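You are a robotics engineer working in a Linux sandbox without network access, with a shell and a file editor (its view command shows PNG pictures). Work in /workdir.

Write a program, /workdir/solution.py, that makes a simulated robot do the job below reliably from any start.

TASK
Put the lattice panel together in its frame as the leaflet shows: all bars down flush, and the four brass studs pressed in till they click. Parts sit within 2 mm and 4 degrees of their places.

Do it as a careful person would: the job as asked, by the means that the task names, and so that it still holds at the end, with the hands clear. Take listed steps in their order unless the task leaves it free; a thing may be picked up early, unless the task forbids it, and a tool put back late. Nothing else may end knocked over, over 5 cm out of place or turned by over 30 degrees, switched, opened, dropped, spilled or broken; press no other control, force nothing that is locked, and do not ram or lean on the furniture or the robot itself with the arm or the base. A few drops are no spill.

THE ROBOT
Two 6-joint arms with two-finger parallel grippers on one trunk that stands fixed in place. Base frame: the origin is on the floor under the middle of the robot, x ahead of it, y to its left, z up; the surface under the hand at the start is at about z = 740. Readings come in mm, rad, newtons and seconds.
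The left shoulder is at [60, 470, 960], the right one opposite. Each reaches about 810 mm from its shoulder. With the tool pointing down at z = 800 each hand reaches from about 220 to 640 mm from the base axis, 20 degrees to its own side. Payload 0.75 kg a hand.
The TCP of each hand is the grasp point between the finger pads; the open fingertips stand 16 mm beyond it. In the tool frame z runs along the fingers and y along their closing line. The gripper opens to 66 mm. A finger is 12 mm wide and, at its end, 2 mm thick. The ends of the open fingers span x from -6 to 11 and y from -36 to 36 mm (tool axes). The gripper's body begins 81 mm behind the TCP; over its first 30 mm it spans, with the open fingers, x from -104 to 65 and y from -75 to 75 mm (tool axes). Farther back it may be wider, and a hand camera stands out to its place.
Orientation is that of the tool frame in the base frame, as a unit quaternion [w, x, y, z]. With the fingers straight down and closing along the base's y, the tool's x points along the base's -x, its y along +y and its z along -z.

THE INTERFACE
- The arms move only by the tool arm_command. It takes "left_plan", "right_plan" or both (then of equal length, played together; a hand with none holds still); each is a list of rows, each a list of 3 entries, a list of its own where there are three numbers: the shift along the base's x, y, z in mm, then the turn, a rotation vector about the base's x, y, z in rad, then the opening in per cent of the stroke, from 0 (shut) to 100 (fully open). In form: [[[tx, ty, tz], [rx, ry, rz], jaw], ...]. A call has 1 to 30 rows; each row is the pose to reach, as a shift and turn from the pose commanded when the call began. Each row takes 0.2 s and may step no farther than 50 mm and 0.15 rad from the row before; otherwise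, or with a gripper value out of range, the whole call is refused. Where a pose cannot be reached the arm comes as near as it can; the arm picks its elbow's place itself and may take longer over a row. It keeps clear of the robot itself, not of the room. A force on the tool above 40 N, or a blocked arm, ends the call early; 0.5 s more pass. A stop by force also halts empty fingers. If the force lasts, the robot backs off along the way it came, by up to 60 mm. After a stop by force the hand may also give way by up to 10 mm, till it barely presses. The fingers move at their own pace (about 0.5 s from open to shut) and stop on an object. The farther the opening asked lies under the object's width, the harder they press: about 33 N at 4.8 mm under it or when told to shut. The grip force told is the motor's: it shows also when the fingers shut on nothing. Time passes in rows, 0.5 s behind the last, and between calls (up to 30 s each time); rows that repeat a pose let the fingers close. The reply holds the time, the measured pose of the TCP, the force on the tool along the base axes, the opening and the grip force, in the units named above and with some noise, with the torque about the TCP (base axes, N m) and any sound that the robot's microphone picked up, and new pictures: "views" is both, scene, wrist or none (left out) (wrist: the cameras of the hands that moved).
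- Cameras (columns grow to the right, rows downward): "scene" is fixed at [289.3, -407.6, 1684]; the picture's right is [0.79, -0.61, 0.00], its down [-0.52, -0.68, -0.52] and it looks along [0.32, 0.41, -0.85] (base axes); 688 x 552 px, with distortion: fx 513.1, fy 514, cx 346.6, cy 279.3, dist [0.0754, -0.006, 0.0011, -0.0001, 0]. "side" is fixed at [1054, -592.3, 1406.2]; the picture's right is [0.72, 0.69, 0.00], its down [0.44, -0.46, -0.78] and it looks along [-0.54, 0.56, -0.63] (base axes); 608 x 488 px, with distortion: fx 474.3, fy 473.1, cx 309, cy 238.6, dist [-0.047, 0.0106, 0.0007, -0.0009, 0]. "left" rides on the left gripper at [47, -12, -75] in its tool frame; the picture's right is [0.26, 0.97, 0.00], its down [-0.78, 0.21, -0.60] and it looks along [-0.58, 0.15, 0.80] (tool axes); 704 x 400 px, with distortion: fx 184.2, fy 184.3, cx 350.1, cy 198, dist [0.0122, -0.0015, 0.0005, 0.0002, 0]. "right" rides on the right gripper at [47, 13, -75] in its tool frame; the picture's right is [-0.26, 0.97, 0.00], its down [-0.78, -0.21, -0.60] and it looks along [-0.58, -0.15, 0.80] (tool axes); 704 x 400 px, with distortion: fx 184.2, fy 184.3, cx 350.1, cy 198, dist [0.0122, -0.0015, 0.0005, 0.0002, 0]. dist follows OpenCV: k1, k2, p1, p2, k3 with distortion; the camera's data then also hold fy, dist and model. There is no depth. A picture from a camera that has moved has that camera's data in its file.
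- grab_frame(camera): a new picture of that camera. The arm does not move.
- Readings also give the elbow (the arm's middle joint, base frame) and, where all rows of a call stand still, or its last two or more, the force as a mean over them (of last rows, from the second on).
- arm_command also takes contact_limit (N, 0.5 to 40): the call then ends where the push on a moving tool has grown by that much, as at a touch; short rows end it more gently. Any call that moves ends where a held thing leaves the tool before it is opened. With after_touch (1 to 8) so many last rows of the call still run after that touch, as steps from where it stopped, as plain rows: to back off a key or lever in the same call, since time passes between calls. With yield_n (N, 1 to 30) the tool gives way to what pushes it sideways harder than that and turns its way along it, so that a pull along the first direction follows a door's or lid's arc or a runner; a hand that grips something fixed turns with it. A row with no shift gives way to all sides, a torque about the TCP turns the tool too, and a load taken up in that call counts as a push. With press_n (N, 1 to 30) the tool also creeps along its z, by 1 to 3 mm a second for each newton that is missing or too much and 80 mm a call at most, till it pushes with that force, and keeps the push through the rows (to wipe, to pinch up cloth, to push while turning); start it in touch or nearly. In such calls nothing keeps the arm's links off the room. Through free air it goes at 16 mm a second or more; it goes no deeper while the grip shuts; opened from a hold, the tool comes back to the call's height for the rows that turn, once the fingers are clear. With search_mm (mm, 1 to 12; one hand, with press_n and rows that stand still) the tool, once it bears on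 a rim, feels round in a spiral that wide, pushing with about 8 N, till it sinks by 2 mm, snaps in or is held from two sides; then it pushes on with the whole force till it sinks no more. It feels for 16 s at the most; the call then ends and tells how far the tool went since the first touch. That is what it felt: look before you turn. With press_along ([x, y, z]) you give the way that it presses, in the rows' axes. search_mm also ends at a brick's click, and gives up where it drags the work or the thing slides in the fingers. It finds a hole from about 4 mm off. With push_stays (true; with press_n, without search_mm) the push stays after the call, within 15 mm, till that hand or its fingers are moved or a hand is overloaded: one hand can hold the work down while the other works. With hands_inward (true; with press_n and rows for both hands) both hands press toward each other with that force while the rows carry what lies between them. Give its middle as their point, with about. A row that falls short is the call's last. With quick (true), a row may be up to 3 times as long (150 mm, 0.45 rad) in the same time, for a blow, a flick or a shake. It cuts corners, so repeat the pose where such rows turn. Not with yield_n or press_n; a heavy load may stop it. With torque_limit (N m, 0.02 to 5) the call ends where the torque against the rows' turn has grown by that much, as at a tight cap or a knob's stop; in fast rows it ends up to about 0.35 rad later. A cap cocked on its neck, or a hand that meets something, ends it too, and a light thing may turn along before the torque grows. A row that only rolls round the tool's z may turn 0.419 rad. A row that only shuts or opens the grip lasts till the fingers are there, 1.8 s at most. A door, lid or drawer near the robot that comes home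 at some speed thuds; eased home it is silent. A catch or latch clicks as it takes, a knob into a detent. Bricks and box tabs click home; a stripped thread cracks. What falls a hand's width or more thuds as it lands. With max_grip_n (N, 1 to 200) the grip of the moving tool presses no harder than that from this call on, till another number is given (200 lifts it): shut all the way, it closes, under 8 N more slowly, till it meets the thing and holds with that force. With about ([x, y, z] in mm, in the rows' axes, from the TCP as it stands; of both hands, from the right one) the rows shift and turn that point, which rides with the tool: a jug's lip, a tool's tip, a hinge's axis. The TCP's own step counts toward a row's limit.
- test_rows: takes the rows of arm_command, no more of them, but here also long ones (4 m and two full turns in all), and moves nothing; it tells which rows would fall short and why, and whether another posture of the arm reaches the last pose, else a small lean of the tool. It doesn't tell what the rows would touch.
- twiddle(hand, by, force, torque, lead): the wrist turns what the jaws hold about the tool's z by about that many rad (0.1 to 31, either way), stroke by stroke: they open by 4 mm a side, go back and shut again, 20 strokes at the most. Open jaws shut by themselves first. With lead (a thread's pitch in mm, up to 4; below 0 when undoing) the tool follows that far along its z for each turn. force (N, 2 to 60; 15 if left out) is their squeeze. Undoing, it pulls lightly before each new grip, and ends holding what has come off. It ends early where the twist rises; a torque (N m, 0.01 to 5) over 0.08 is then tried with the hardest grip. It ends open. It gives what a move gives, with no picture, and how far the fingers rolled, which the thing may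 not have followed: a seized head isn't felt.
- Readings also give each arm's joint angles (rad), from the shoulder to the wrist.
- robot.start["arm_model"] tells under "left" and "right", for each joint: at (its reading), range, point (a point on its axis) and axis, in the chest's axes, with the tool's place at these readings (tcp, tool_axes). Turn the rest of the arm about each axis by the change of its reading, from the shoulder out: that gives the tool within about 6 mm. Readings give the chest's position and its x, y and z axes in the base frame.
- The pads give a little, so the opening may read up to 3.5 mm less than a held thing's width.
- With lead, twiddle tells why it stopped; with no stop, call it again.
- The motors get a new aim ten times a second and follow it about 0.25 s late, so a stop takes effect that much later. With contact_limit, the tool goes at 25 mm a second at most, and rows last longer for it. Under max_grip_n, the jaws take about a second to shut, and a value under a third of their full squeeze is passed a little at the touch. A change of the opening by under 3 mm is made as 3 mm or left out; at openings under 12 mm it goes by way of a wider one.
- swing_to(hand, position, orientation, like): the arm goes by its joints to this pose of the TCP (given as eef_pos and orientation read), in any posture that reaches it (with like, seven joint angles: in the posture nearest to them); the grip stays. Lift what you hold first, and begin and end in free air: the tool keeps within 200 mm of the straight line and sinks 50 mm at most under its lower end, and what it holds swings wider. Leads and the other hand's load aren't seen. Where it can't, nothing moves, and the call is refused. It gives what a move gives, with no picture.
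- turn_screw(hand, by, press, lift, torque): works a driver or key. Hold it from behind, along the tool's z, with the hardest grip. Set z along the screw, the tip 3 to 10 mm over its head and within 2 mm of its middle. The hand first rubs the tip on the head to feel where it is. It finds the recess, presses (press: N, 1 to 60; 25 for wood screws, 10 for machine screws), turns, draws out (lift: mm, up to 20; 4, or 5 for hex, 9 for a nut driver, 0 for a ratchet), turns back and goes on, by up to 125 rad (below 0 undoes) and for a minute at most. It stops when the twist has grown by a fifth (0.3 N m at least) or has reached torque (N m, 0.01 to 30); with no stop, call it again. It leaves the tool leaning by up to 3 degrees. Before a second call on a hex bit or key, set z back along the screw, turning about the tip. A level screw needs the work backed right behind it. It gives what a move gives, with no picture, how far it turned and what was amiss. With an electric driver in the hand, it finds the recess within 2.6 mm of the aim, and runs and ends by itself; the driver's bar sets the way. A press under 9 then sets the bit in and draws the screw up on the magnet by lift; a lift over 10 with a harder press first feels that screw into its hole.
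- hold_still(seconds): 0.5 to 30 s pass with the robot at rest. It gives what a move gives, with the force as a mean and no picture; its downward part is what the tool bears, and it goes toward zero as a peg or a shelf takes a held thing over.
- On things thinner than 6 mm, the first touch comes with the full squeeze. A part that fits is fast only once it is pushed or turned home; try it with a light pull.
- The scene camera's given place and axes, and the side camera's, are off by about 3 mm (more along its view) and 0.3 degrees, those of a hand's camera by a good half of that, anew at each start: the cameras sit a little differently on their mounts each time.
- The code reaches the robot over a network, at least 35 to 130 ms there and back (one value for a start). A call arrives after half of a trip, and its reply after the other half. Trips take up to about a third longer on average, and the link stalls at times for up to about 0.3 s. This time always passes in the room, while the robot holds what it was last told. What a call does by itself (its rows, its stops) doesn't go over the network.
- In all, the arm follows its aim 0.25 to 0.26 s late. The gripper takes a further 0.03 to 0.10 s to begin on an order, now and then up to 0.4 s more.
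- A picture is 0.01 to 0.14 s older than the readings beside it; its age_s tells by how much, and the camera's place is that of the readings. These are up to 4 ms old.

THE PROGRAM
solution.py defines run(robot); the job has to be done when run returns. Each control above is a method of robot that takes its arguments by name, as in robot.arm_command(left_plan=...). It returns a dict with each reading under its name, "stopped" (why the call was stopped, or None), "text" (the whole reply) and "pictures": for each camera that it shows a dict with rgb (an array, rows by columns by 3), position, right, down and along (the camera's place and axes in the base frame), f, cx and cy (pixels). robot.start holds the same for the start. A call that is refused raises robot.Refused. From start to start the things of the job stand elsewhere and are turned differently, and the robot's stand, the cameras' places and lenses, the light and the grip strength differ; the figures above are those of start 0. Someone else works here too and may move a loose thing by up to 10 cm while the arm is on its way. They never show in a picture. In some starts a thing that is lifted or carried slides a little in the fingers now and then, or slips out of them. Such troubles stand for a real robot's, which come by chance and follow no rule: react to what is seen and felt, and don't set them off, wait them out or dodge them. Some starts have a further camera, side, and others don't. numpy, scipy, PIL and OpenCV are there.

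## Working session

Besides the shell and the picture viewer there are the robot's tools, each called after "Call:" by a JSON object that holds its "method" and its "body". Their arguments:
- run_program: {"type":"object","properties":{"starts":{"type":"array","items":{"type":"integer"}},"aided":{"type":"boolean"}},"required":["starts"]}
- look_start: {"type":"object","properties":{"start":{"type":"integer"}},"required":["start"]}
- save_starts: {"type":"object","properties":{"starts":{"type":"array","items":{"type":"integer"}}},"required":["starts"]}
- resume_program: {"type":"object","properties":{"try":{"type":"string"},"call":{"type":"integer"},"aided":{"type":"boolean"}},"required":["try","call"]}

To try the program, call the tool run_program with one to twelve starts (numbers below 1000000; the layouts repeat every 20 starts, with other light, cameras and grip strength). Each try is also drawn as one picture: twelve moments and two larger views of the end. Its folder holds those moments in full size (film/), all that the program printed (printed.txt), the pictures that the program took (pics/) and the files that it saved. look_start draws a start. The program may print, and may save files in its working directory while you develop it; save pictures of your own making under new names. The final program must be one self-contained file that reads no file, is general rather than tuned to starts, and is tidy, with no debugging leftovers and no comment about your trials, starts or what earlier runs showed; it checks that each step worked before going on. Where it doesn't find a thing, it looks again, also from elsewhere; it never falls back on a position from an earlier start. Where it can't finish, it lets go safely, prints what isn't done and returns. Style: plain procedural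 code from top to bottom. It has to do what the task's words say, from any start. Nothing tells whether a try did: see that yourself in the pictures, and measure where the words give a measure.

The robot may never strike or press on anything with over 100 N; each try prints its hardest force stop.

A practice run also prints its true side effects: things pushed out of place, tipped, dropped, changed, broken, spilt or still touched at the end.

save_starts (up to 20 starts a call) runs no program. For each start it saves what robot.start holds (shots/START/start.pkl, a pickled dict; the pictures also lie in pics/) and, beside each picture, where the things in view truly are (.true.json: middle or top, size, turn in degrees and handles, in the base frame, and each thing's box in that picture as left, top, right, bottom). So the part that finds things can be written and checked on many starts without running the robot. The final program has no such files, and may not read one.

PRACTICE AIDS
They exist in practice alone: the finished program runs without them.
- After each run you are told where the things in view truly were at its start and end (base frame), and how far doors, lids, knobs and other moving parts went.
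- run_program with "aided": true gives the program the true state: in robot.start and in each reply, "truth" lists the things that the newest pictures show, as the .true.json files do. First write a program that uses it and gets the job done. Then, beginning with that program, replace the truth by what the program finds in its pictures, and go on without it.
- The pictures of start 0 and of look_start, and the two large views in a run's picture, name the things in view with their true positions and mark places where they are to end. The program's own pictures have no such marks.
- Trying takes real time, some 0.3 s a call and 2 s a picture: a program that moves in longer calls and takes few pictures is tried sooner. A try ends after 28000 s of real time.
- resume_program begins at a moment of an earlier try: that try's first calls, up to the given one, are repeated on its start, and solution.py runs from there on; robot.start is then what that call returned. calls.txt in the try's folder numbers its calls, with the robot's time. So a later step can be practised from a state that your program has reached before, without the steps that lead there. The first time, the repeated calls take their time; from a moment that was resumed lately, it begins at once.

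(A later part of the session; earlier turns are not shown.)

```bash
cd /workdir && cat src/30_arms.py src/40_look.py
```

```text
# ---------------------------------------------------------------- the arms

STROKE = 66.0
TIP = 17.0                      # from the TCP to the fingertips
FRICTION = np.array([5.0, 14.5, 8.5, 3.0, 2.5, 5.0]) * 1e-3    # how far an aim must lead its joint to move it
SAG = np.array([0.0, 3.9, 2.8, 8.0, 7.0, 0.0]) * 1e-5         # rad for each mm of lever
STIFFNESS = np.array([43.0, 265.0, 227.0, 10.4, 37.0, 10.4]) * 1e3     # N mm for each rad

# Likely errors of the readings: of each joint, then (shift and turn) of the shoulder's place, of the
# camera on its mount, and what is left over at one spot. An arm's "errors" are learnt from its pictures.
ERROR_SIZES = np.r_[0.02, 0.012, 0.015, 0.05, 0.015, 0.05, np.repeat([4.0, 0.006, 2.0, 0.004, 0.5, 0.0025], 3)]


def arm_of(robot, hand):
    model, chest = robot.start["arm_model"][hand], np.array(robot.start["chest position"])
    used = np.flatnonzero(np.any(model["axis"], axis=1))
    axes = np.array(model["axis"])[used]
    arm = {"robot": robot, "hand": hand, "used": used,
           "at": np.array(model["at"])[used], "range": np.array(model["range"])[used],
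           "axes": axes / np.linalg.norm(axes, axis=1)[:, None], "points": np.array(model["point"])[used] + chest,
           "tool": pose_of(model["tcp"] + chest, Rotation.from_matrix(np.transpose(model["tool_axes"])).as_matrix()),
           "opening": STROKE, "lag": np.zeros(6), "errors": np.zeros(24), "doubt": np.diag(ERROR_SIZES ** 2)}
    arm["forearm"] = length(arm["tool"][:3, 3] - arm["points"][4])
    take_reading(arm, robot.start)
    arm["mount"] = inverse(arm["read"]) @ camera_of(robot.start["pictures"][hand])["pose"]
    return arm


def forward(arm, joints):
    """The tool's pose by the arm's model, and each joint's axis and place."""
    pose, axes, places = np.eye(4), np.zeros((6, 3)), np.zeros((6, 3))
    for i, spin in enumerate(turn(arm["axes"] * (joints - arm["at"])[:, None])):
        point = arm["points"][i]
        axes[i], places[i] = pose[:3, :3] @ arm["axes"][i], apply(pose, point)
        pose = pose @ pose_of(point - spin @ point, spin)
    return pose @ arm["tool"], axes, places


def jacobian_of(arm, joints):
    pose, axes, places = forward(arm, joints)
    return pose, np.vstack([np.cross(axes, pose[:3, 3] - places).T, axes.T])


def carried(offset):
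    """Turns a nudge about one point into the same nudge about a point that lies offset from it."""
    matrix = np.eye(6)
    matrix[:3, 3:] = np.cross(np.eye(3), offset).T
    return matrix


def drift(arm, pose):
    return carried(pose[:3, 3] - arm["points"][1]) @ arm["errors"][6:12] + arm["errors"][18:]


def tool_pose(arm, joints=None):
    """Where the tool truly is at these readings (or at the latest)."""
    pose = forward(arm, (arm["joints"] if joints is None else joints) + arm["errors"][:6])[0]
    return nudged(pose, drift(arm, pose))


def solve(arm, goal):
    """The readings at which the tool is truly at the goal, elbow up; None if it is out of reach."""
    pose = nudged(goal, -drift(arm, goal))
    shoulder, elbow, wrist = arm["points"][[1, 2, 4]]
    upper, lower = length(elbow - shoulder), length(wrist - elbow)
    ray = pose[:3, 3] - pose[:3, 2] * arm["forearm"] - shoulder
    if not 200 < length(ray) < upper + lower - 2:
        return None
    joints = arm["at"].copy()
    for sign, span in ((-1, wrist - shoulder), (1, ray)):
        reach = length(span)
        rise = np.arcsin(span[2] / reach) + np.arccos((upper ** 2 + reach ** 2 - lower ** 2) / (2 * upper * reach))
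        bend = np.arccos((reach ** 2 - upper ** 2 - lower ** 2) / (2 * upper * lower))
        joints[:3] += sign * np.array([np.arctan2(span[1], span[0]) * arm["axes"][0, 2], -rise, bend])
    joints[3:] = 0
    rest = forward(arm, joints)[0][:3, :3].T @ pose[:3, :3]
    joints[3:] = np.arctan2(rest[1, 2], rest[0, 2]), np.arccos(rest[2, 2].clip(-1, 1)), np.arctan2(rest[2, 1], -rest[2, 0])
    joints[[3, 5]] *= arm["axes"][0, 2]
    reached, jacobian = jacobian_of(arm, joints)
    joints += np.linalg.solve(jacobian.T @ jacobian + 1e-4 * np.eye(6), jacobian.T @ difference(pose, reached)) - arm["errors"][:6]
    inside = np.all((joints > arm["range"][:, 0] + 0.04) & (joints < arm["range"][:, 1] - 0.04))
    return joints if inside else None


def sag(arm, joints):
    """How far each joint comes to rest beyond its aim."""
    pose, axes, places = forward(arm, joints)
    weight_at = 0.75 * places[4] + 0.25 * pose[:3, 3]
    return -SAG * np.cross(axes, weight_at - places)[:, 2] + arm["lag"]


def effort(arm, joints, force):
    """How far the aims must lie beyond the joints for the fingertips to push with this force."""
    pose, axes, places = forward(arm, joints)
    return np.cross(axes, apply(pose, UP * TIP) - places) @ force / STIFFNESS


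def take_reading(arm, reply):
    w, x, y, z = reply[arm["hand"] + "_orientation"]
    arm["read"] = pose_of(reply[arm["hand"] + "_eef_pos"], Rotation.from_quat([x, y, z, w]).as_matrix())
    joints = np.array(reply[arm["hand"] + "_joint angles"])[arm["used"]]
    pose, jacobian = jacobian_of(arm, joints)
    weights = np.array([3.0, 3.0, 3.0, 800.0, 800.0, 800.0])
    jacobian = jacobian * weights[:, None]
    arm["joints"] = joints + np.linalg.solve(jacobian.T @ jacobian + 1e6 * np.eye(6), jacobian.T @ (weights * difference(arm["read"], pose)))
    arm["gap"], arm["force"] = reply[arm["hand"] + "_opening"], np.array(reply[arm["hand"] + "_contact_force"])


def take_control(arm):
    """Give the arm an aim that is known, where it stands: rows are told from the last aim."""
    arm["aim"] = arm["joints"] - sag(arm, arm["joints"])
    pose, like = forward(arm, arm["aim"])[0], np.zeros(7)
    like[arm["used"]] = arm["aim"]
    x, y, z, w = Rotation.from_matrix(pose[:3, :3]).as_quat()
    take_reading(arm, arm["robot"].swing_to(hand=arm["hand"], position=pose[:3, 3].tolist(), orientation=[w, x, y, z], like=like.tolist()))


def rows_between(arm, start, goal, speed):
    """Joint angles on the way from start to goal, no more than one row's step apart."""
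    marks = [forward(arm, start + (goal - start) * share)[0] for share in (0, 0.5, 1)]
    step = 2 * np.max([np.abs(difference(a, b)) for a, b in zip(marks, marks[1:])], axis=0)
    count = int(np.ceil(max(length(step[:3]) / speed, length(step[3:]) / (0.003 * max(speed, 36)), 0.01)))
    return list(start + (goal - start) * np.arange(1, count + 1)[:, None] / count)


def send(arm, aims, opening=None):
    """Play joint aims, one a row. Tells whether they were played to the end."""
    aims = sum((rows_between(arm, a, b, 47) for a, b in zip([arm["aim"]] + aims, aims)), [])
    arm["opening"] = arm["opening"] if opening is None else opening
    for first in range(0, len(aims), 30):
        start, part = forward(arm, arm["aim"])[0], aims[first:first + 30]
        steps = [difference(forward(arm, aim)[0], start) for aim in part]
        rows = [[step[:3].tolist(), step[3:].tolist(), 100 * arm["opening"] / STROKE] for step in steps]
        reply = arm["robot"].arm_command(**{arm["hand"] + "_plan": rows})
        take_reading(arm, reply)
        arm["aim"], arm["reply"] = part[-1].copy(), reply
        if reply["stopped"]:
            take_control(arm)
            return False
    return True


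def drive(arm, path, speed=36.0, opening=None, force=np.zeros(3)):
    """Take the joints along a path, leading each by its friction, and end with that lead taken off."""
    aims, here = [], arm["joints"]
    arm["lag"] *= 0.6
    push = effort(arm, path[-1], force)
    for goal in path:
        lead = FRICTION * ((goal - here) / (0.25 * FRICTION)).clip(-1, 1)
        aims += [joints - sag(arm, joints) + lead + push for joints in rows_between(arm, here, goal, speed)]
        here = goal
    return send(arm, aims + [aims[-1], here - sag(arm, here) + push], opening)


def path_between(arm, start, goal):
    """Joint angles that take the wrist along a straight line while the tool turns evenly; None if there are none."""
    wrists = [pose[:3, 3] - pose[:3, 2] * arm["forearm"] for pose in (start, goal)]
    spin = difference(goal, start)[3:]
    count = int(np.ceil(max(length(wrists[1] - wrists[0]) / 70, length(spin) / 0.22, 0.01)))
    path = []
    for share in np.arange(1, count + 1) / count:
        axes = turn(spin * share) @ start[:3, :3]
        path.append(solve(arm, pose_of(wrists[0] + (wrists[1] - wrists[0]) * share + axes[:, 2] * arm["forearm"], axes)))
        if path[-1] is None:
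            return None
    return path


def path_through(arm, goals):
    path = [arm["joints"]]
    for start, goal in zip([tool_pose(arm)] + goals, goals):
        leg = path_between(arm, start, goal)
        if leg is None:
            return None
        path += leg
    return path[1:] if np.abs(np.diff(path, axis=0)).max() < 1.2 else None


def move(arm, *goals, **options):
    path = path_through(arm, list(goals))
    return path is not None and drive(arm, path, **options)


def settle(arm, goal, place, limits, reach=0.0, **options):
    """Bring the tool to its goal, till the points reach away from place along its x are within limits along its axes."""
    ends, joints = apply(place, [[reach, 0, 0], [-reach, 0, 0]]), solve(arm, goal)
    for tries_left in range(5, -1, -1):
        miss = (apply(tool_pose(arm) @ inverse(goal), ends) - ends) @ place[:3, :3]
        if np.all(np.abs(miss) < limits) or joints is None or not tries_left:
            return np.all(np.abs(miss) < 2 * np.array(limits))
        drive(arm, [joints], **options)
        arm["lag"] += 0.6 * (arm["joints"] - joints).clip(-0.01, 0.01)


def grip(arm, opening):
    return send(arm, [arm["aim"]] * 2, opening)


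# ---------------------------------------------------------------- looking

def spread_in(axes, sizes):
    return (np.kron(np.eye(2), axes) * sizes)[:, np.flatnonzero(sizes)]


def spread_of(thing):
    """The ways in which a thing may lie off its believed pose."""
    if thing["state"] == "held":
        lever = -thing["pose"][:3, :3] @ thing["hold"]["pads"]
        return carried(lever) @ spread_in(tool_pose(thing["arm"])[:3, :3], (2, 0.3, 2, 0.003, 0.02, 0.003))
    sizes = {"fixed": (0, 0, 0, 0, 0, 0), "loose": (2, 2, 0, 0, 0, 0.015), "home": (0.4, 0.4, 0, 0, 0, 0.002)}
    return spread_in(turn(UP * yaw_of(thing["pose"])), sizes[thing["state"]])


def squared(grip, hold):
    """A thing's pose in the tool's axes, once the pads have centred it and turned it flat to themselves."""
    across, pads = grip[:3, :3] @ hold["across"], apply(grip, hold["pads"]) * [1, 0, 1]
    spin = np.cross(across, [0, np.sign(across[1]), 0])
    axes = turn(spin * np.arcsin(length(spin)) / (length(spin) + 1e-12)) @ grip[:3, :3]
    return pose_of(pads - axes @ hold["pads"], axes)


def look(arm, things):
    """Take a picture with the arm's camera; learn from it where the arm and the things in view are."""
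    camera = camera_of(arm["robot"].grab_frame(camera=arm["hand"])["pictures"][arm["hand"]])
    errors, doubt = arm["errors"], arm["doubt"]
    errors[18:], doubt[18:], doubt[:, 18:] = 0, 0, 0
    doubt[18:, 18:] = np.diag(ERROR_SIZES[18:] ** 2)
    tool = tool_pose(arm)
    camera["pose"] = expected = tool @ nudged(arm["mount"], errors[12:18])
    hide_fingers(camera, tool, arm["gap"])
    at_camera = carried(expected[:3, 3] - tool[:3, 3])
    effect = np.hstack([at_camera @ jacobian_of(arm, arm["joints"] + errors[:6])[1], carried(expected[:3, 3] - arm["points"][1]),
                        np.kron(np.eye(2), tool[:3, :3]), at_camera])
    prior = effect @ doubt @ effect.T
    spread = np.linalg.cholesky(prior)
    for thing in things:
        thing["held"] = thing["state"] == "held"
        if thing["held"]:
            thing["pose"] = tool @ squared(thing["grip"], thing["hold"])
        thing.update(spread=spread_of(thing), seen=0, match=0.0)
    best = None
    for step in ([np.zeros(6)] if np.trace(prior[3:, 3:]) < 0.012 ** 2 else best_steps(camera, things, camera, spread)):
        trial = dict(camera, pose=nudged(expected, step)), [dict(thing) for thing in things]
        fit(*trial, spread, (10, 7, 5, 3, 2, 2))
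        best = trial if best is None or trial[0]["match"] > best[0]["match"] else best
        if best[0]["match"] > 0.6:
            break
    camera, found = best
    if camera["match"] > 0.45:
        gain = doubt @ effect.T @ np.linalg.inv(prior)
        errors += gain @ difference(camera["pose"], expected)
        doubt += gain @ (camera["doubt"] - prior) @ gain.T
    else:
        camera["pose"] = expected
    for thing, now in zip(things, found):
        thing.update(seen=now["seen"], match=now["match"])
        if camera["match"] > 0.45 and now["seen"] > 15 and now["match"] > 0.45:
            thing["pose"] = now["pose"]
            if thing["held"]:
                thing["grip"] = inverse(tool_pose(arm)) @ now["pose"]
    return camera


def refit(camera, things, thing, guesses, spread, reaches=(7, 5, 3, 2, 2)):
    """A copy of the thing, fitted to the picture from the best of the guessed poses."""
    backdrop = [dict(other, backdrop=True, spread=np.zeros((6, 0)), held=False) for other in things if other is not thing]
    trials = [dict(thing, pose=guess, spread=spread, unsure=False, held=False) for guess in guesses]
    for trial in trials:
        fit(dict(camera), [trial] + backdrop, np.zeros((6, 0)), reaches)
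    return max(trials, key=lambda trial: trial["match"] * trial["seen"] / (trial["seen"] + 20))
```

```bash
cd /workdir && cat src/50_plan.py src/60_bars.py
```

```text
# ---------------------------------------------------------------- planning

HALF_LENGTH = {"long": INNER[0] + TENON, "short": INNER[1] + TENON, "stud": 0.0}
HOVER = 55.0                    # how high a part is carried over its place
RELEASE = 4.0                   # how high over its seat a bar is let go
X, Y = np.eye(3)[:2]


def hand_pose(tip, heading, lean, roll=0.0):
    """The tool with its fingertips at tip; they point down, ahead by lean and to the left by roll."""
    axes = turn(UP * heading) @ turn(X * roll) @ turn(-Y * lean) @ np.diag([-1.0, 1.0, -1.0])
    return pose_of(tip - TIP * axes[:, 2], axes)


def hand_points(opening):
    """Points along the fingers and round the gripper's body, in the tool's axes."""
    share = (np.linspace(0, 1, 18) ** 1.6)[:, None, None]
    finger = (FINGER[0][:4] * (1 - share) + FINGER[0][4:] * share).reshape(-1, 3) + [0, opening / 2, 0]
    return np.vstack([finger, finger * [1, -1, 1], block((-104, -20, 65), (-75, 0, 75), (-81,)), block((60,), (-25, 25), (-66,))])


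def outline_points(kind):
    shape = SHAPES[kind]
    low, high = shape["low"].min(0), shape["high"].max(0)
    return block(np.linspace(low[0], high[0], 2 + int(high[0] / 6)), (low[1], high[1]), (low[2], high[2]))


def clearance(points, things):
    """The least distance from the points to any of the things."""
    least = 50.0
    for thing in things:
        shape, local = SHAPES[thing["kind"]], apply(inverse(thing["pose"]), points)
        local = local[np.all((local > shape["low"].min(0) - least) & (local < shape["high"].max(0) + least), axis=1), None]
        if len(local):
            least = min(least, np.linalg.norm(np.maximum(shape["low"] - local, local - shape["high"]).clip(0), axis=2).min())
    return least


def side_holds(rolls):
    """Holds across a bar, deep on one of its teeth. A rolled hand tips the bar over to itself as it shuts."""
    holds = []
    for k, heading, lean, roll in product(range(-2, 3), (0, np.pi), np.radians(range(0, 41, 5)), np.radians(rolls)):
        ahead, c, s = np.cos(heading), np.cos(roll), abs(np.sin(roll))
        middle = X * (PITCH * k + ahead * (2 + 10 * np.sin(lean)))
        tip, opening = middle + UP * (3 - HEIGHT / 2 + 7 * np.sin(lean)), 25.0
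        take = pose = hand_pose(tip, heading, lean)
        if roll:
            side = Y * ahead * np.sign(roll)
            normal = side * c + UP * s
            lower = middle - side * (WIDTH / 2 + 2) + UP * (3 - HEIGHT / 2 + 2 * s + 7 * np.sin(lean) * c)
            opening = WIDTH / 2 * c + HEIGHT / 2 * s + 3 - lower @ normal
            take = hand_pose(lower + normal * opening / 2, heading, lean, roll)
            pose = hand_pose(tip + UP * 10 * s, heading, lean)
        holds.append({"take": take, "pose": pose, "opening": opening, "width": WIDTH, "across": Y, "pads": X * PITCH * k,
                      "cost": 0.25 * k * k + max(0, k * ahead) + ((lean - 0.3) / 0.3) ** 2 + (roll / 0.25) ** 2 + 2 * bool(roll)})
    return holds


def tooth_holds():
    """Holds along a long bar, with a finger in the notch on either side of a tooth."""
    holds = []
    for k, heading, lean in product(range(-2, 3), (np.pi / 2, -np.pi / 2), np.radians(range(10, 41, 5))):
        pose = hand_pose(X * PITCH * k + Y * np.sin(heading) * (1 + 7 * np.cos(lean)) + UP * (1.5 + 7 * np.sin(lean)), heading, lean)
        holds.append({"take": pose, "pose": pose, "opening": PITCH - NOTCH + 6, "width": PITCH - NOTCH, "across": X,
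                      "pads": X * PITCH * k + UP * 6, "cost": 3 + 0.4 * k * k + ((lean - 0.3) / 0.3) ** 2})
    return holds


def head_holds():
    """Holds on the head of an upright stud."""
    holds = []
    for heading, lean in product(np.radians(range(0, 360, 20)), np.radians(range(0, 46, 5))):
        ahead, across = turn(UP * heading).T[:2]
        pose = hand_pose(7 * np.cos(lean) * ahead + UP * (2 + 7 * np.sin(lean)), heading, lean)
        holds.append({"take": pose, "pose": pose, "opening": 2 * HEAD_RADIUS + 9, "width": 2 * HEAD_RADIUS, "across": across,
                      "pads": UP * 6, "cost": ((lean - 0.3) / 0.3) ** 2})
    return holds


HOLDS = {"long": side_holds([0]) + tooth_holds(), "short": side_holds([0]), "stud": head_holds()}
ROLLED_HOLDS = side_holds([-35, -25, -15, 15, 25, 35])


def strain(arm, tool, things, opening):
    """What it costs to work at this pose of the tool: little when it is well in reach and clear of the things."""
    shoulder = arm["points"][1] + arm["errors"][6:9]
    stretch = max(length(tool[:3, 3] + UP * rise - tool[:3, 2] * arm["forearm"] - shoulder) for rise in (0, HOVER))
    joints = solve(arm, tool) if stretch < 597 else None
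    if joints is None or joints[4] < 0.3 or abs(joints[5]) > 2.6:
        return np.inf
    room = clearance(apply(tool, hand_points(opening)), things)
    return np.inf if room < 0.5 else (max(0, stretch - 568) / 13) ** 2 + max(0, 5 - room) + 6 * max(0, 0.6 - joints[4]) + 0.1 * joints[5] ** 2


def best_carry(arms, things, part, places, holds):
    """The cheapest way for one hand to take the part to one of the places: (cost, arm, hold, place)."""
    others = [thing for thing in things if thing is not part]
    best = (np.inf, None, None, None)
    for hold, arm in product(sorted(holds, key=lambda hold: hold["cost"]), arms):
        if hold["cost"] < best[0]:
            cost = hold["cost"] + strain(arm, part["pose"] @ hold["take"], others, hold["opening"])
            for extra, place in places:
                if cost + extra < best[0]:
                    total = cost + extra + strain(arm, raised(place, RELEASE) @ hold["pose"], others, hold["width"] + 7)
                    best = (total, arm, hold, place) if total < best[0] else best
    return best


def both_ways(place, cost=0.0):
    return [(cost, place), (cost, place @ flat_pose(0, 0, 0, np.pi))]


def relay_places(things, part):
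    """Free places for a bar on the table, between the robot and the frame."""
    frame, others = things[0]["pose"], [thing for thing in things if thing is not part]
    places = [frame @ flat_pose(x, -INNER[1] - RAIL - gap, 0, 0) for gap in (55, 90, 125, 160) for x in (0, 50, -50, 100)]
    return [place for place in places if clearance(apply(place, outline_points(part["kind"])), others) > 22]


def plan_carry(arms, things, part, slot):
    """The next carry on a part's way to its slot, straight there or to a relay: (cost, arm, hold, place, last)."""
    holds = HOLDS[part["kind"]]
    best = best_carry(arms, things, part, both_ways(slot), holds) + (True,)
    if best[0] > 12:
        others, onward = [thing for thing in things if thing is not part], []
        for place in relay_places(things, part)[:4]:
            onward += both_ways(place, 6 + best_carry(arms, others, dict(part, pose=place), both_ways(slot), holds)[0])
        relay = best_carry(arms, things, part, onward, holds + ROLLED_HOLDS) + (False,)
        best = relay if relay[0] < best[0] else best
    return best


def withdrawn(arm, tool, rise, back):
    toward = (arm["points"][1] - tool[:3, 3]) * [1, 0.5, 0]
    return pose_of(tool[:3, 3] + UP * rise + toward * back / length(toward), tool[:3, :3])


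def travel(arm, things, goal, opening=None, first=()):
    """Go to a pose over the table with the hand and its load above the parts and in front of the leaflet."""
    points = np.vstack([hand_points(STROKE)] + [apply(t["grip"], outline_points(t["kind"])) for t in things if t["state"] == "held"])
    to_frame = inverse(things[0]["pose"])

    def overstep(tool):
        x, y, z = apply(to_frame @ tool, points).T
        return np.array([HEIGHT + 8 - z.min(), np.max((y - INNER[1] - RAIL - 20 - 0.35 * z) - 2 * (np.abs(x) - 290).clip(0))])

    first = list(first)
    start = first[-1] if first else tool_pose(arm)
    allowed = np.max([overstep(start), overstep(goal), [0, 0]], axis=0) + 3
    for rise, back in ((0, 0), (0, 50), (25, 15), (25, 80), (55, 40), (55, 130), (90, 90), (90, 200)):
        vias = [withdrawn(arm, pose, rise, back) for pose in (start, goal)] if rise or back else []
        path = path_through(arm, first + vias + [goal])
        skip = len(path_through(arm, first) or []) if first else 0
        if path and all(np.all(overstep(tool_pose(arm, joints)) < allowed) for joints in path[skip:]):
            return drive(arm, path, opening=opening)
    return False


def park(arm, things):
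    """Fold the arm away to its own side."""
    shoulder = arm["points"][1]
    rest = hand_pose([shoulder[0] + 190, 0.95 * shoulder[1], TABLE_Z + 170], 0.0, 0.0)
    return length(difference(tool_pose(arm), rest)[:3]) < 30 or travel(arm, things, rest)


# ---------------------------------------------------------------- taking and placing

def take(arm, things, part, hold):
    """Pick the part up. Tells whether it is now in the hand."""
    if not travel(arm, things, raised(part["pose"] @ hold["take"], HOVER), hold["opening"]):
        return False
    look(arm, things)
    if part["match"] < 0.45:
        return False
    place, goal = part["pose"], part["pose"] @ hold["take"]
    above = raised(goal @ pose_of([0, 0, -8]), 16)
    move(arm, above, speed=25)
    settle(arm, above, place, (3, 1.2, 3))
    move(arm, goal, speed=15)
    settle(arm, goal, place, (1.5, 1.0, 1.2))
    grip(arm, 0)
    if abs(arm["gap"] - hold["width"] + 0.9) > 1.5:
        return False
    part.update(state="held", arm=arm, hold=hold, grip=inverse(hold["pose"]) @ inverse(tool_pose(arm)) @ goal)
    move(arm, raised(tool_pose(arm), 20), speed=12)
    return True


def carry(arm, things, part, place):
    """Bring the held part over the place and see how it sits in the fingers."""
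    lifted = raised(tool_pose(arm), HOVER - 20)
    if not travel(arm, things, raised(place, HOVER) @ inverse(part["grip"]), first=[lifted]):
        return False
    look(arm, things)
    return arm["gap"] > 4


def let_go(arm, things, part, pose):
    """Open the hand a little and draw it straight up."""
    grip(arm, part["hold"]["width"] + 7)
    part.update(state="loose", pose=pose)
    move(arm, raised(tool_pose(arm), 25), raised(tool_pose(arm), HOVER), speed=14)


def put_down(arm, things, part, place):
    in_hand = inverse(part["grip"])
    move(arm, raised(place, 12) @ in_hand, speed=20)
    settle(arm, raised(place, 12) @ in_hand, place, (4, 4, 3), HALF_LENGTH[part["kind"]])
    move(arm, raised(place, -1) @ in_hand, speed=6)
    let_go(arm, things, part, place)
    look(arm, things)


def slanted(slot, half, heights, shift=0.0):
    """A bar over its slot with its two ends (at -half and at half) at these heights, shifted along itself."""
    return slot @ pose_of([shift, 0, np.mean(heights)], turn(Y * np.arcsin((heights[0] - heights[1]) / (2 * half))))


def end_heights(pose, slot, half):
    return apply(inverse(slot) @ pose, [[-half, 0, 0], [half, 0, 0]])[:, 2]


def dip(arm, bar, slot, aside):
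    """Dip the bar's far end into its pocket, slide it against the pocket's back and lower the near end."""
    half = HALF_LENGTH[bar["kind"]]
    far = 1 if bar["hold"]["pads"][0] + 20 * bar["hold"]["pose"][0, 0] < 0 else -1
    slot, short_of = slot @ pose_of(Y * aside), -2.2 if bar["kind"] == "long" else -0.8
    push = 1.2 * far * slot[:3, 0]

    def goal(near_height, far_height, shift):
        return slanted(slot, half, (near_height, far_height)[::far], far * shift) @ inverse(bar["grip"])

    move(arm, goal(27, 17, short_of), speed=16)
    settle(arm, goal(27, 17, short_of), slot, (1.3, 0.9, 3), half)
    move(arm, goal(19, 2, short_of), speed=5, force=0 * push)
    move(arm, goal(18, 1, 0), speed=2, force=push)
    shift = far * (inverse(slot) @ tool_pose(arm) @ bar["grip"])[0, 3]
    settle(arm, goal(18, 1, shift), slot @ pose_of(-far * half * X), (9, 1.0, 5), force=push)
    move(arm, goal(1, 1, shift), speed=5, force=push)


def pivoted(arm, part, angle):
    """The held part's pose if it has turned between the pads."""
    pads = apply(part["grip"], part["hold"]["pads"])
    return tool_pose(arm) @ pose_of(pads, turn(Y * angle)) @ pose_of(-pads) @ part["grip"]


def check_grip(arm, things, part):
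    """See how the held part sits in the fingers after a touch that may have turned it."""
    camera = look(arm, things)
    found = refit(camera, things, part, [pivoted(arm, part, angle) for angle in (0, -0.03, 0.03, -0.065, 0.065)], spread_of(part))
    if found["match"] > 0.4:
        part.update(pose=found["pose"], grip=inverse(tool_pose(arm)) @ found["pose"])


def seat(arm, things, bar, slot):
    """Lower the held bar into its slot. Tells whether both ends went in."""
    for aside in (0, 0, 0.8, -0.8):
        dip(arm, bar, slot, aside)
        check_grip(arm, things, bar)
        if arm["gap"] < 4 or end_heights(bar["pose"], slot, HALF_LENGTH[bar["kind"]]).max() < 8:
            return arm["gap"] > 4
        move(arm, raised(tool_pose(arm), 22), speed=12)
    return False


def inspect(camera, things, bar, slot):
    """The heights of the two ends of a bar that lies in or on its slot; None if it is not seen there."""
    half = HALF_LENGTH[bar["kind"]]
    guesses = [slanted(slot, half, heights) for heights in product((0, HEIGHT / 2), repeat=2)]
    found = refit(camera, things, bar, guesses, spread_in(slot[:3, :3], (0.8, 0.6, 2, 0, 0.015, 0.004)))
    if found["match"] < 0.45:
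        return None
    bar["pose"] = found["pose"]
    return end_heights(bar["pose"], slot, half)
```

```bash
cd /workdir && cat dev.py devtail.py exp11.py exp13.py mk.sh ov.py
```

```text
import glob,pickle,json,sys,time
for _f in sorted(glob.glob('/workdir/src/[0-8]*.py')): exec(compile(open(_f).read(),_f,'exec'))
np.set_printoptions(linewidth=200,suppress=True,precision=2)
def truth_things(L):
    out=[]
    for t in L:
        k={'long teak bar':'long','short ash bar':'short','brass stud':'stud','lattice frame':'frame'}.get(t['name'])
        if k:
            c=list(t['centre']); 
            if k=='stud': pass
            out.append(dict(kind=k,pose=flat_pose(*c,np.radians(t['yaw']))))
    return out
def overlay(camera,things,sc=2,gap=3.0):
    im=np.clip(camera['image']*140,0,255)[:,:,::-1].astype(np.uint8).copy()
    im[camera['hidden']]//=2; im[camera['hidden'],0]+=40
    im=cv2.resize(im,None,fx=sc,fy=sc,interpolation=cv2.INTER_CUBIC)
    e=edge_points(camera,things,gap)
    if len(e['owner']):
        px=edge_pixels(camera,things,e)[0]; s,x=edge_profiles(camera,e,px,2)
        ok=((s>.3)&(np.abs(x)<1)).any(1)
        for p,o in zip(px,ok):
            cv2.circle(im,tuple((((p+.5)*sc-.5)*8).round().astype(int).tolist()),6,(0,255,0) if o else (255,0,255),-1,cv2.LINE_AA,3)
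    return im
def all_truth(s):
    th={}
    for f in glob.glob(f'/workdir/shots/{s}/pics/*.true.json'):
        for t in json.load(open(f))['things']: th[(t['name'],tuple(t['centre']))]=t
    th[('lattice frame',(572.,40.,752.))]=dict(name='lattice frame',centre=[572,40,752],yaw=-90)
    return truth_things([th[k] for k in sorted(th)])
def plots(panels,path,cols=2,W=800,H=300):
    C=[(200,0,0),(0,0,220),(0,150,0),(0,0,0),(200,0,200),(0,160,200)];ims=[]
    for title,series in panels:
        im=np.full((H,W,3),255,np.uint8)
        series=[(np.arange(len(s)),np.asarray(s)) if not isinstance(s,tuple) else (np.asarray(s[0]),np.asarray(s[1])) for s in series]
        X=np.concatenate([s[0] for s in series]);Y=np.concatenate([s[1] for s in series])
        fx=lambda x:50+(x-X.min())/(np.ptp(X)+1e-9)*(W-60); fy=lambda y:H-20-(y-Y.min())/(np.ptp(Y)+1e-9)*(H-40)
        for y in np.linspace(Y.min(),Y.max(),5): cv2.line(im,(50,int(fy(y))),(W,int(fy(y))),(220,)*3);cv2.putText(im,'%.1f'%y,(0,int(fy(y))),0,.4,(0,0,0))
        for x in np.linspace(X.min(),X.max(),5): cv2.putText(im,'%.1f'%x,(int(fx(x))-25,H-4),0,.4,(0,0,0))
        for (x,y),c in zip(series,C*5):
            P=np.c_[fx(x),fy(y)].round().astype(np.int32);cv2.polylines(im,[P],False,c,1,cv2.LINE_AA)
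            for p in P:cv2.circle(im,tuple(p.tolist()),2,c,-1)
        cv2.putText(im,title,(60,14),0,.5,(0,0,0));ims.append(im)
    while len(ims)%cols:ims.append(ims[0]*0)
    cv2.imwrite(path,np.vstack([np.hstack(ims[i:i+cols]) for i in range(0,len(ims),cols)]))
import pickle as _pickle, time as _time
np.set_printoptions(linewidth=220,suppress=True,precision=1)
def tr(*a):
    with open('trace.txt','a') as f: print(*a,file=f)
class Rec:
    def __init__(s,robot): s.r=robot;s.start=robot.start;s.Refused=robot.Refused;s.n=0;s.t=0;s.pics=0
    def __getattr__(s,n):
        def f(**k):
            r=getattr(s.r,n)(**k);s.n+=1;s.pics+=len(r.get('pictures') or {});s.t=r.get('t',s.t)
            if r.get('stopped'): tr('   STOPPED call',s.n,r['stopped'])
            new={k for k in set(r)-set(s.start)-{'text','stopped','taken','pictures','truth','left_mean force','right_mean force'} if 'allow a turn' not in k and not k.startswith('stop')}
            if new: tr('   KEYS call',s.n,{k:r[k] for k in new})
            import re
            m=re.search(r'[^\n]*(sound|click|thud)[^\n]*',r.get('text',''))
            if m: tr('   SOUND call',s.n,m.group(0)[:200])
            return r
        return f
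def truth_things(L):
    out=[]
    for t in L:
        k={'long teak bar':'long','short ash bar':'short','brass stud':'stud','lattice frame':'frame'}.get(t['name'])
        if k:
            c=list(t['centre']); 
            if k=='stud': c[2]+=0
            out.append(dict(kind=k,pose=flat_pose(*c,np.radians(t['yaw'])),tilt=t.get('tilt')))
    return out
def overlay(camera,things,sc=1,gap=3.0):
    im=np.clip(camera['image']*140,0,255)[:,:,::-1].astype(np.uint8).copy()
    im[camera['hidden'],0]=np.minimum(im[camera['hidden'],0],215)+40
    im=cv2.resize(im,None,fx=sc,fy=sc,interpolation=cv2.INTER_CUBIC)
    e=edge_points(camera,things,gap)
    if len(e['owner']):
        px=edge_pixels(camera,things,e)[0]; s,x=edge_profiles(camera,e,px,2)
        ok=((s>.3)&(np.abs(x)<1)).any(1)
        for p,o in zip(px,ok):
            cv2.circle(im,tuple((((p+.5)*sc-.5)*8).round().astype(int).tolist()),6,(0,255,0) if o else (255,0,255),-1,cv2.LINE_AA,3)
    return im
def rel(A,B):
    d=inverse(B)@A;return 'p %s r %s'%(d[:3,3].round(1),(turn_vector(d[:3,:3])*1000).round(0))
def plain(things): return [{k:v for k,v in t.items() if k!='arm'} for t in things]
FOCUS={}
_look=look
def look(arm,things,*a,**k):
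    b=tool_pose(arm);before=_pickle.dumps(dict(arm={k:v for k,v in arm.items() if k not in('robot','reply')},things=plain(things)))
    c=_look(arm,things,*a,**k);d=difference(tool_pose(arm),b);n=arm['robot'].n
    s='  look %d %s m%.2f/%d shift %.1f %.0f'%(n,arm['hand'][0],c['match'],c['seen'],length(d[:3]),length(d[3:])*1000)
    for t in things:
        if t['state']=='held': s+=' held m%.2f/%d grip %s'%(t['match'],t['seen'],rel(inverse(t['grip']),t['hold']['pose']))
    if FOCUS:
        t=FOCUS['part'];P=FOCUS['place'];h=HALF_LENGTH[t['kind']];e=apply(inverse(P)@t['pose'],[[-h,0,0],[h,0,0]])
        s+=' | m%.2f/%d x %.1f y %s z %s'%(t['match'],t['seen'],e[:,0].mean(),e[:,1],e[:,2])
    tr(s,'F',arm['force'])
    _pickle.dump(dict(pic=arm['robot'].pics-1,before=before,pose=c['pose'],things=plain(things),gap=arm['gap'],tool=tool_pose(arm),hand=arm['hand']),open('look_%03d.pkl'%n,'wb'))
    return c
_settle=settle
def settle(arm,goal,place,limits,reach=0.0,**k):
    n=arm['robot'].n;r=_settle(arm,goal,place,limits,reach,**k);ends=apply(place,[[reach,0,0],[-reach,0,0]])
    miss=(apply(tool_pose(arm)@inverse(goal),ends)-ends)@place[:3,:3]
    tr('  settle',arm['robot'].n-n,r,miss.ravel());return r
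def start_things(robot):
    th=truth_things(robot.start['truth'])
    th=[dict(kind='frame',pose=flat_pose(572,40,752,-np.pi/2))]+[t for t in th if t['kind']!='frame']
    for t in th: t['state']='fixed' if t['kind']=='frame' else 'loose'
    return th
def truth_now(robot):
    return truth_things(robot.grab_frame(camera='scene').get('truth',[])+robot.grab_frame(camera='side').get('truth',[]))
def truth_of(robot,part,cam='scene'):
    L=[t for t in truth_things(robot.grab_frame(camera=cam).get('truth',[])) if t['kind']==part['kind']]
    if not L: return None
    t=min(L,key=lambda t:length(t['pose'][:3,3]-part['pose'][:3,3]));tr('  TRUTH',t['pose'][:3,3],'yaw %.0f'%np.degrees(yaw_of(t['pose'])),'tilt',t['tilt']);return t
def desc(h):
    T=h['take'];z=T[:3,2]
    return '%s k=%d lean=%.0f head=%.0f'%('tooth' if h['across'][0] else 'side',round(h['pads'][0]/42),np.degrees(np.arccos(-h['pose'][2,2])),np.degrees(np.arctan2(-h['pose'][1,0],-h['pose'][0,0])))+(' roll=%.0f'%np.degrees(np.arcsin(T[2,1])) if abs(T[2,1])>.01 else '')
DRV=[]
_drive=drive
def drive(arm,path,*a,**k):
    before=arm['joints'].copy();r=_drive(arm,path,*a,**k)
    DRV.append(dict(h=arm['hand'],before=before,path=np.array(path),after=arm['joints'].copy(),lag=arm['lag'].copy(),ok=r,aim=arm['aim'].copy(),n=arm['robot'].n));return r
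def save_all(): _pickle.dump(DRV,open('drv.pkl','wb'))
def tool(p,yaw,lean,roll=0):
    d=np.radians
    return pose_of(p,turn([0,0,d(yaw)])@turn([d(roll),0,0])@turn([0,-d(lean),0])@np.diag([-1.,1,-1]))

_refit=refit
def refit(camera,things,thing,guesses,spread,*a,**k):
    r=_refit(camera,things,thing,guesses,spread,*a,**k)
    s='  refit m%.2f/%d'%(r['match'],r['seen'])
    if FOCUS:
        P=FOCUS['place'];h=HALF_LENGTH[r['kind']];e=apply(inverse(P)@r['pose'],[[-h,0,0],[h,0,0]]);s+=' x %.1f y %s z %s'%(e[:,0].mean(),e[:,1],e[:,2])
    tr(s);return r
_move=move
def move(arm,*g,**k):
    r=_move(arm,*g,**k)
    if FOCUS and FOCUS['part']['state']=='held' and 'force' in k:
        t=FOCUS['part'];P=FOCUS['place'];h=HALF_LENGTH[t['kind']];e=apply(inverse(P)@tool_pose(arm)@t['grip'],[[-h,0,0],[h,0,0]]);tr('  moved',r,'x %.1f y %s z %s'%(e[:,0].mean(),e[:,1],e[:,2]))
    elif not r: tr('  MOVE FAILED')
    return r
def calibrate(a,things):
    s=1 if a['hand']=='left' else -1
    for T in (tool([450,150*s,900],-30*s,10),tool([509,50+94*s,840],-90*s,25),tool([520,50+200*s,840],-10*s,25)):
        tr('travel',travel(a,things,T,32));look(a,things)
def run(robot):
    robot=Rec(robot)
    try:
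        things=start_things(robot);things.append(dict(kind='holder',pose=flat_pose(587,-380,758,0),state='loose'));F=things[0]['pose']
        arms=[arm_of(robot,h) for h in HANDS]
        for a in arms: take_control(a);park(a,things)
        for a in arms:
            calibrate(a,things)
            if a is arms[0]: park(a,things)
        slots=[('long',F@flat_pose(0,y,0,0)) for y in LONG_PLACES]+[('short',F@flat_pose(SHORT_PLACES[i],0,0,np.pi/2)) for i in (3,2,1,0,4,5)]
        for kind,slot in slots:
            c=[t for t in things if t['kind']==kind and t['state']=='loose']
            if not c: continue
            c.sort(key=lambda t:t['pose'][0,3] if kind=='short' else -t['pose'][1,3]);bar=c[0]
            for _ in range(4):
                cost,arm,hold,place,last=plan_carry(arms,things,bar,slot)
                if arm is None: tr('NO PLAN');return
                tr('CARRY call',robot.n,'t %.0f'%robot.t,kind,bar['pose'][:2,3],'->',place[:2,3],arm['hand'],desc(hold),'cost %.1f'%cost)
                for a in arms:
                    if a is not arm: park(a,things)
                FOCUS.update(part=bar,place=bar['pose'])
                if not take(arm,things,bar,hold):
                    tr('take failed gap',arm['gap']);grip(arm,hold['opening']);move(arm,raised(tool_pose(arm),50))
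                    t=truth_of(robot,bar)
                    if t is None or t['tilt']: return
                    bar['pose']=t['pose'];continue
                FOCUS.update(place=place);tr('  gap',arm['gap'])
                if not carry(arm,things,bar,place): tr('carry failed',arm['gap']);truth_of(robot,bar);return
                if not last: put_down(arm,things,bar,place);truth_of(robot,bar);continue
                tr('seat',seat(arm,things,bar,place));let_go(arm,things,bar,place);bar['state']='home';inspect(look(arm,things),things,bar,place);bar['pose']=place
                t=truth_of(robot,bar,arm['hand'])
                if t is None or t['pose'][2,3]>754: tr('NOT SEATED');return
                break
    finally: save_all()
def calibrate(a,things):
    s=1 if a['hand']=='left' else -1
    for T in (tool([450,150*s,900],-30*s,10),tool([509,50+94*s,840],-90*s,25),tool([520,50+200*s,840],-10*s,25)):
        tr('travel',travel(a,things,T,32));look(a,things)
def rep(a,tag,ref):
    d=difference(tool_pose(a)@pose_of(UP*TIP),ref@pose_of(UP*TIP));tr('  ',tag,'tip',d[:3],'rot',(d[3:]*1e3).round(0),'F',a['force'],'T',np.array(a['reply'][a['hand']+'_wrist_torque'])*100,'aim-q',(a['aim']-a['joints']+sag(a,a['joints']))*1e3)
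def run(robot):
    robot=Rec(robot)
    try:
        things=start_things(robot);F=things[0]['pose']
        things.append(dict(kind='holder',pose=flat_pose(587,-380,758,0),state='loose'))
        a=arm_of(robot,'right');take_control(a);calibrate(a,things)
        for n,(hx,hy) in enumerate(((461,-113),(683,-113))):
            H=flat_pose(hx,hy,764,0)
            stud=min([t for t in things if t['kind']=='stud' and t['state']=='loose'],key=lambda t:t['pose'][0,3])
            cost,arm,hold,place=best_carry([a],things,stud,[(0,H@flat_pose(0,0,0,y)) for y in np.radians(range(0,360,15))],HOLDS['stud'])
            tr('CARRY',robot.n,desc(hold),cost,np.degrees(yaw_of(place)))
            FOCUS.update(part=stud,place=stud['pose'])
            if not take(a,things,stud,hold): tr('take failed',a['gap']);return
            FOCUS.update(place=place);tr('gap',a['gap'])
            if not carry(a,things,stud,place): tr('carry failed');return
            goal=lambda z: raised(place,z)@inverse(stud['grip'])
            move(a,goal(18),speed=15);settle(a,goal(18),raised(place,4),(1,1,2))
            move(a,goal(3),speed=4);let_go(a,things,stud,raised(place,2));look(a,things);truth_of(robot,stud,'right')
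            ray=H[:3,3]-a['points'][1];heading=np.arctan2(ray[1],ray[0]);lean=np.radians((10,44)[n])
            T=hand_pose(stud['pose'][:3,3]+UP*14,heading,lean)@pose_of([-7,0,0])
            move(a,raised(T,40),raised(T,4),speed=15,opening=0);settle(a,raised(T,4),H,(1,1,2));look(a,things);move(a,raised(T,-1),speed=3);rep(a,'touch',T)
            q=solve(a,raised(T,-1))
            for f in (6,12,16,20,24,28,32,36,40):
                e=effort(a,q,-UP*f);lead=FRICTION*(e/FRICTION).clip(-1,1)
                ok=send(a,[q-sag(a,q)+e+lead]*3);rep(a,'F%d'%f,T)
                if 'click' in a['reply']['text']: tr(a['reply']['text']);break
                if not ok: break
            look(a,things);truth_of(robot,stud,'right');send(a,[q-sag(a,q)]*2);rep(a,'off',T)
            move(a,raised(T,50),opening=30);stud['pose']=place;stud['state']='home';look(a,things);truth_of(robot,stud,'right')
    finally: save_all()
#!/bin/sh
cat /workdir/src/[0-8]*.py /workdir/devtail.py /workdir/$1 > /workdir/solution.py && python3 -m pyflakes /workdir/solution.py 2>/dev/null | head; python3 -c "import ast;ast.parse(open('/workdir/solution.py').read())"
# ov.py run out scale cols crop(x,y,w,h or -) n1 n2 ...   (n with suffix r: raw)
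exec(open('/workdir/dev.py').read())
run,out,sc,cols,crop=sys.argv[1:6];sc=float(sc);ims=[]
PIC={9:3,26:5,40:10,33:6}
def load(run,n):
    L=pickle.load(open(f'/workdir/runs/{run}/look_{n:03d}.pkl','rb'))
    calls=[l for l in open(f'/workdir/runs/{run}/calls.txt')]
    f=sorted(x for x in glob.glob(f'/workdir/runs/{run}/pics/*.png') if not x.split('/')[-1].startswith('000'))[L['pic'] if 'pic' in L else PIC[n]][:-4]
    j=json.load(open(f+'.json'));j['rgb']=cv2.imread(f+'.png')[:,:,::-1]
    c=camera_of(j);c['pose']=L['pose'];hide_fingers(c,L['tool'],L['gap']);return c,L,j
if __name__=='__main__':
  for a in sys.argv[6:]:
    n=int(a.rstrip('r'));c,L,j=load(run,n)
    im=cv2.resize(j['rgb'][:,:,::-1],None,fx=sc,fy=sc,interpolation=cv2.INTER_CUBIC) if a[-1]=='r' else overlay(c,L['things'],sc,2.5)
    if crop!='-':
        x,y,w,h=[int(int(v)*sc) for v in crop.split(',')];im=np.ascontiguousarray(im[y:y+h,x:x+w])
    cv2.putText(im,a,(4,16),0,.55,(0,255,255),1);ims.append(im)
  cols=int(cols)
  while len(ims)%cols:ims.append(ims[0]*0)
  cv2.imwrite(out,np.vstack([np.hstack(ims[i:i+cols]) for i in range(0,len(ims),cols)]))
```

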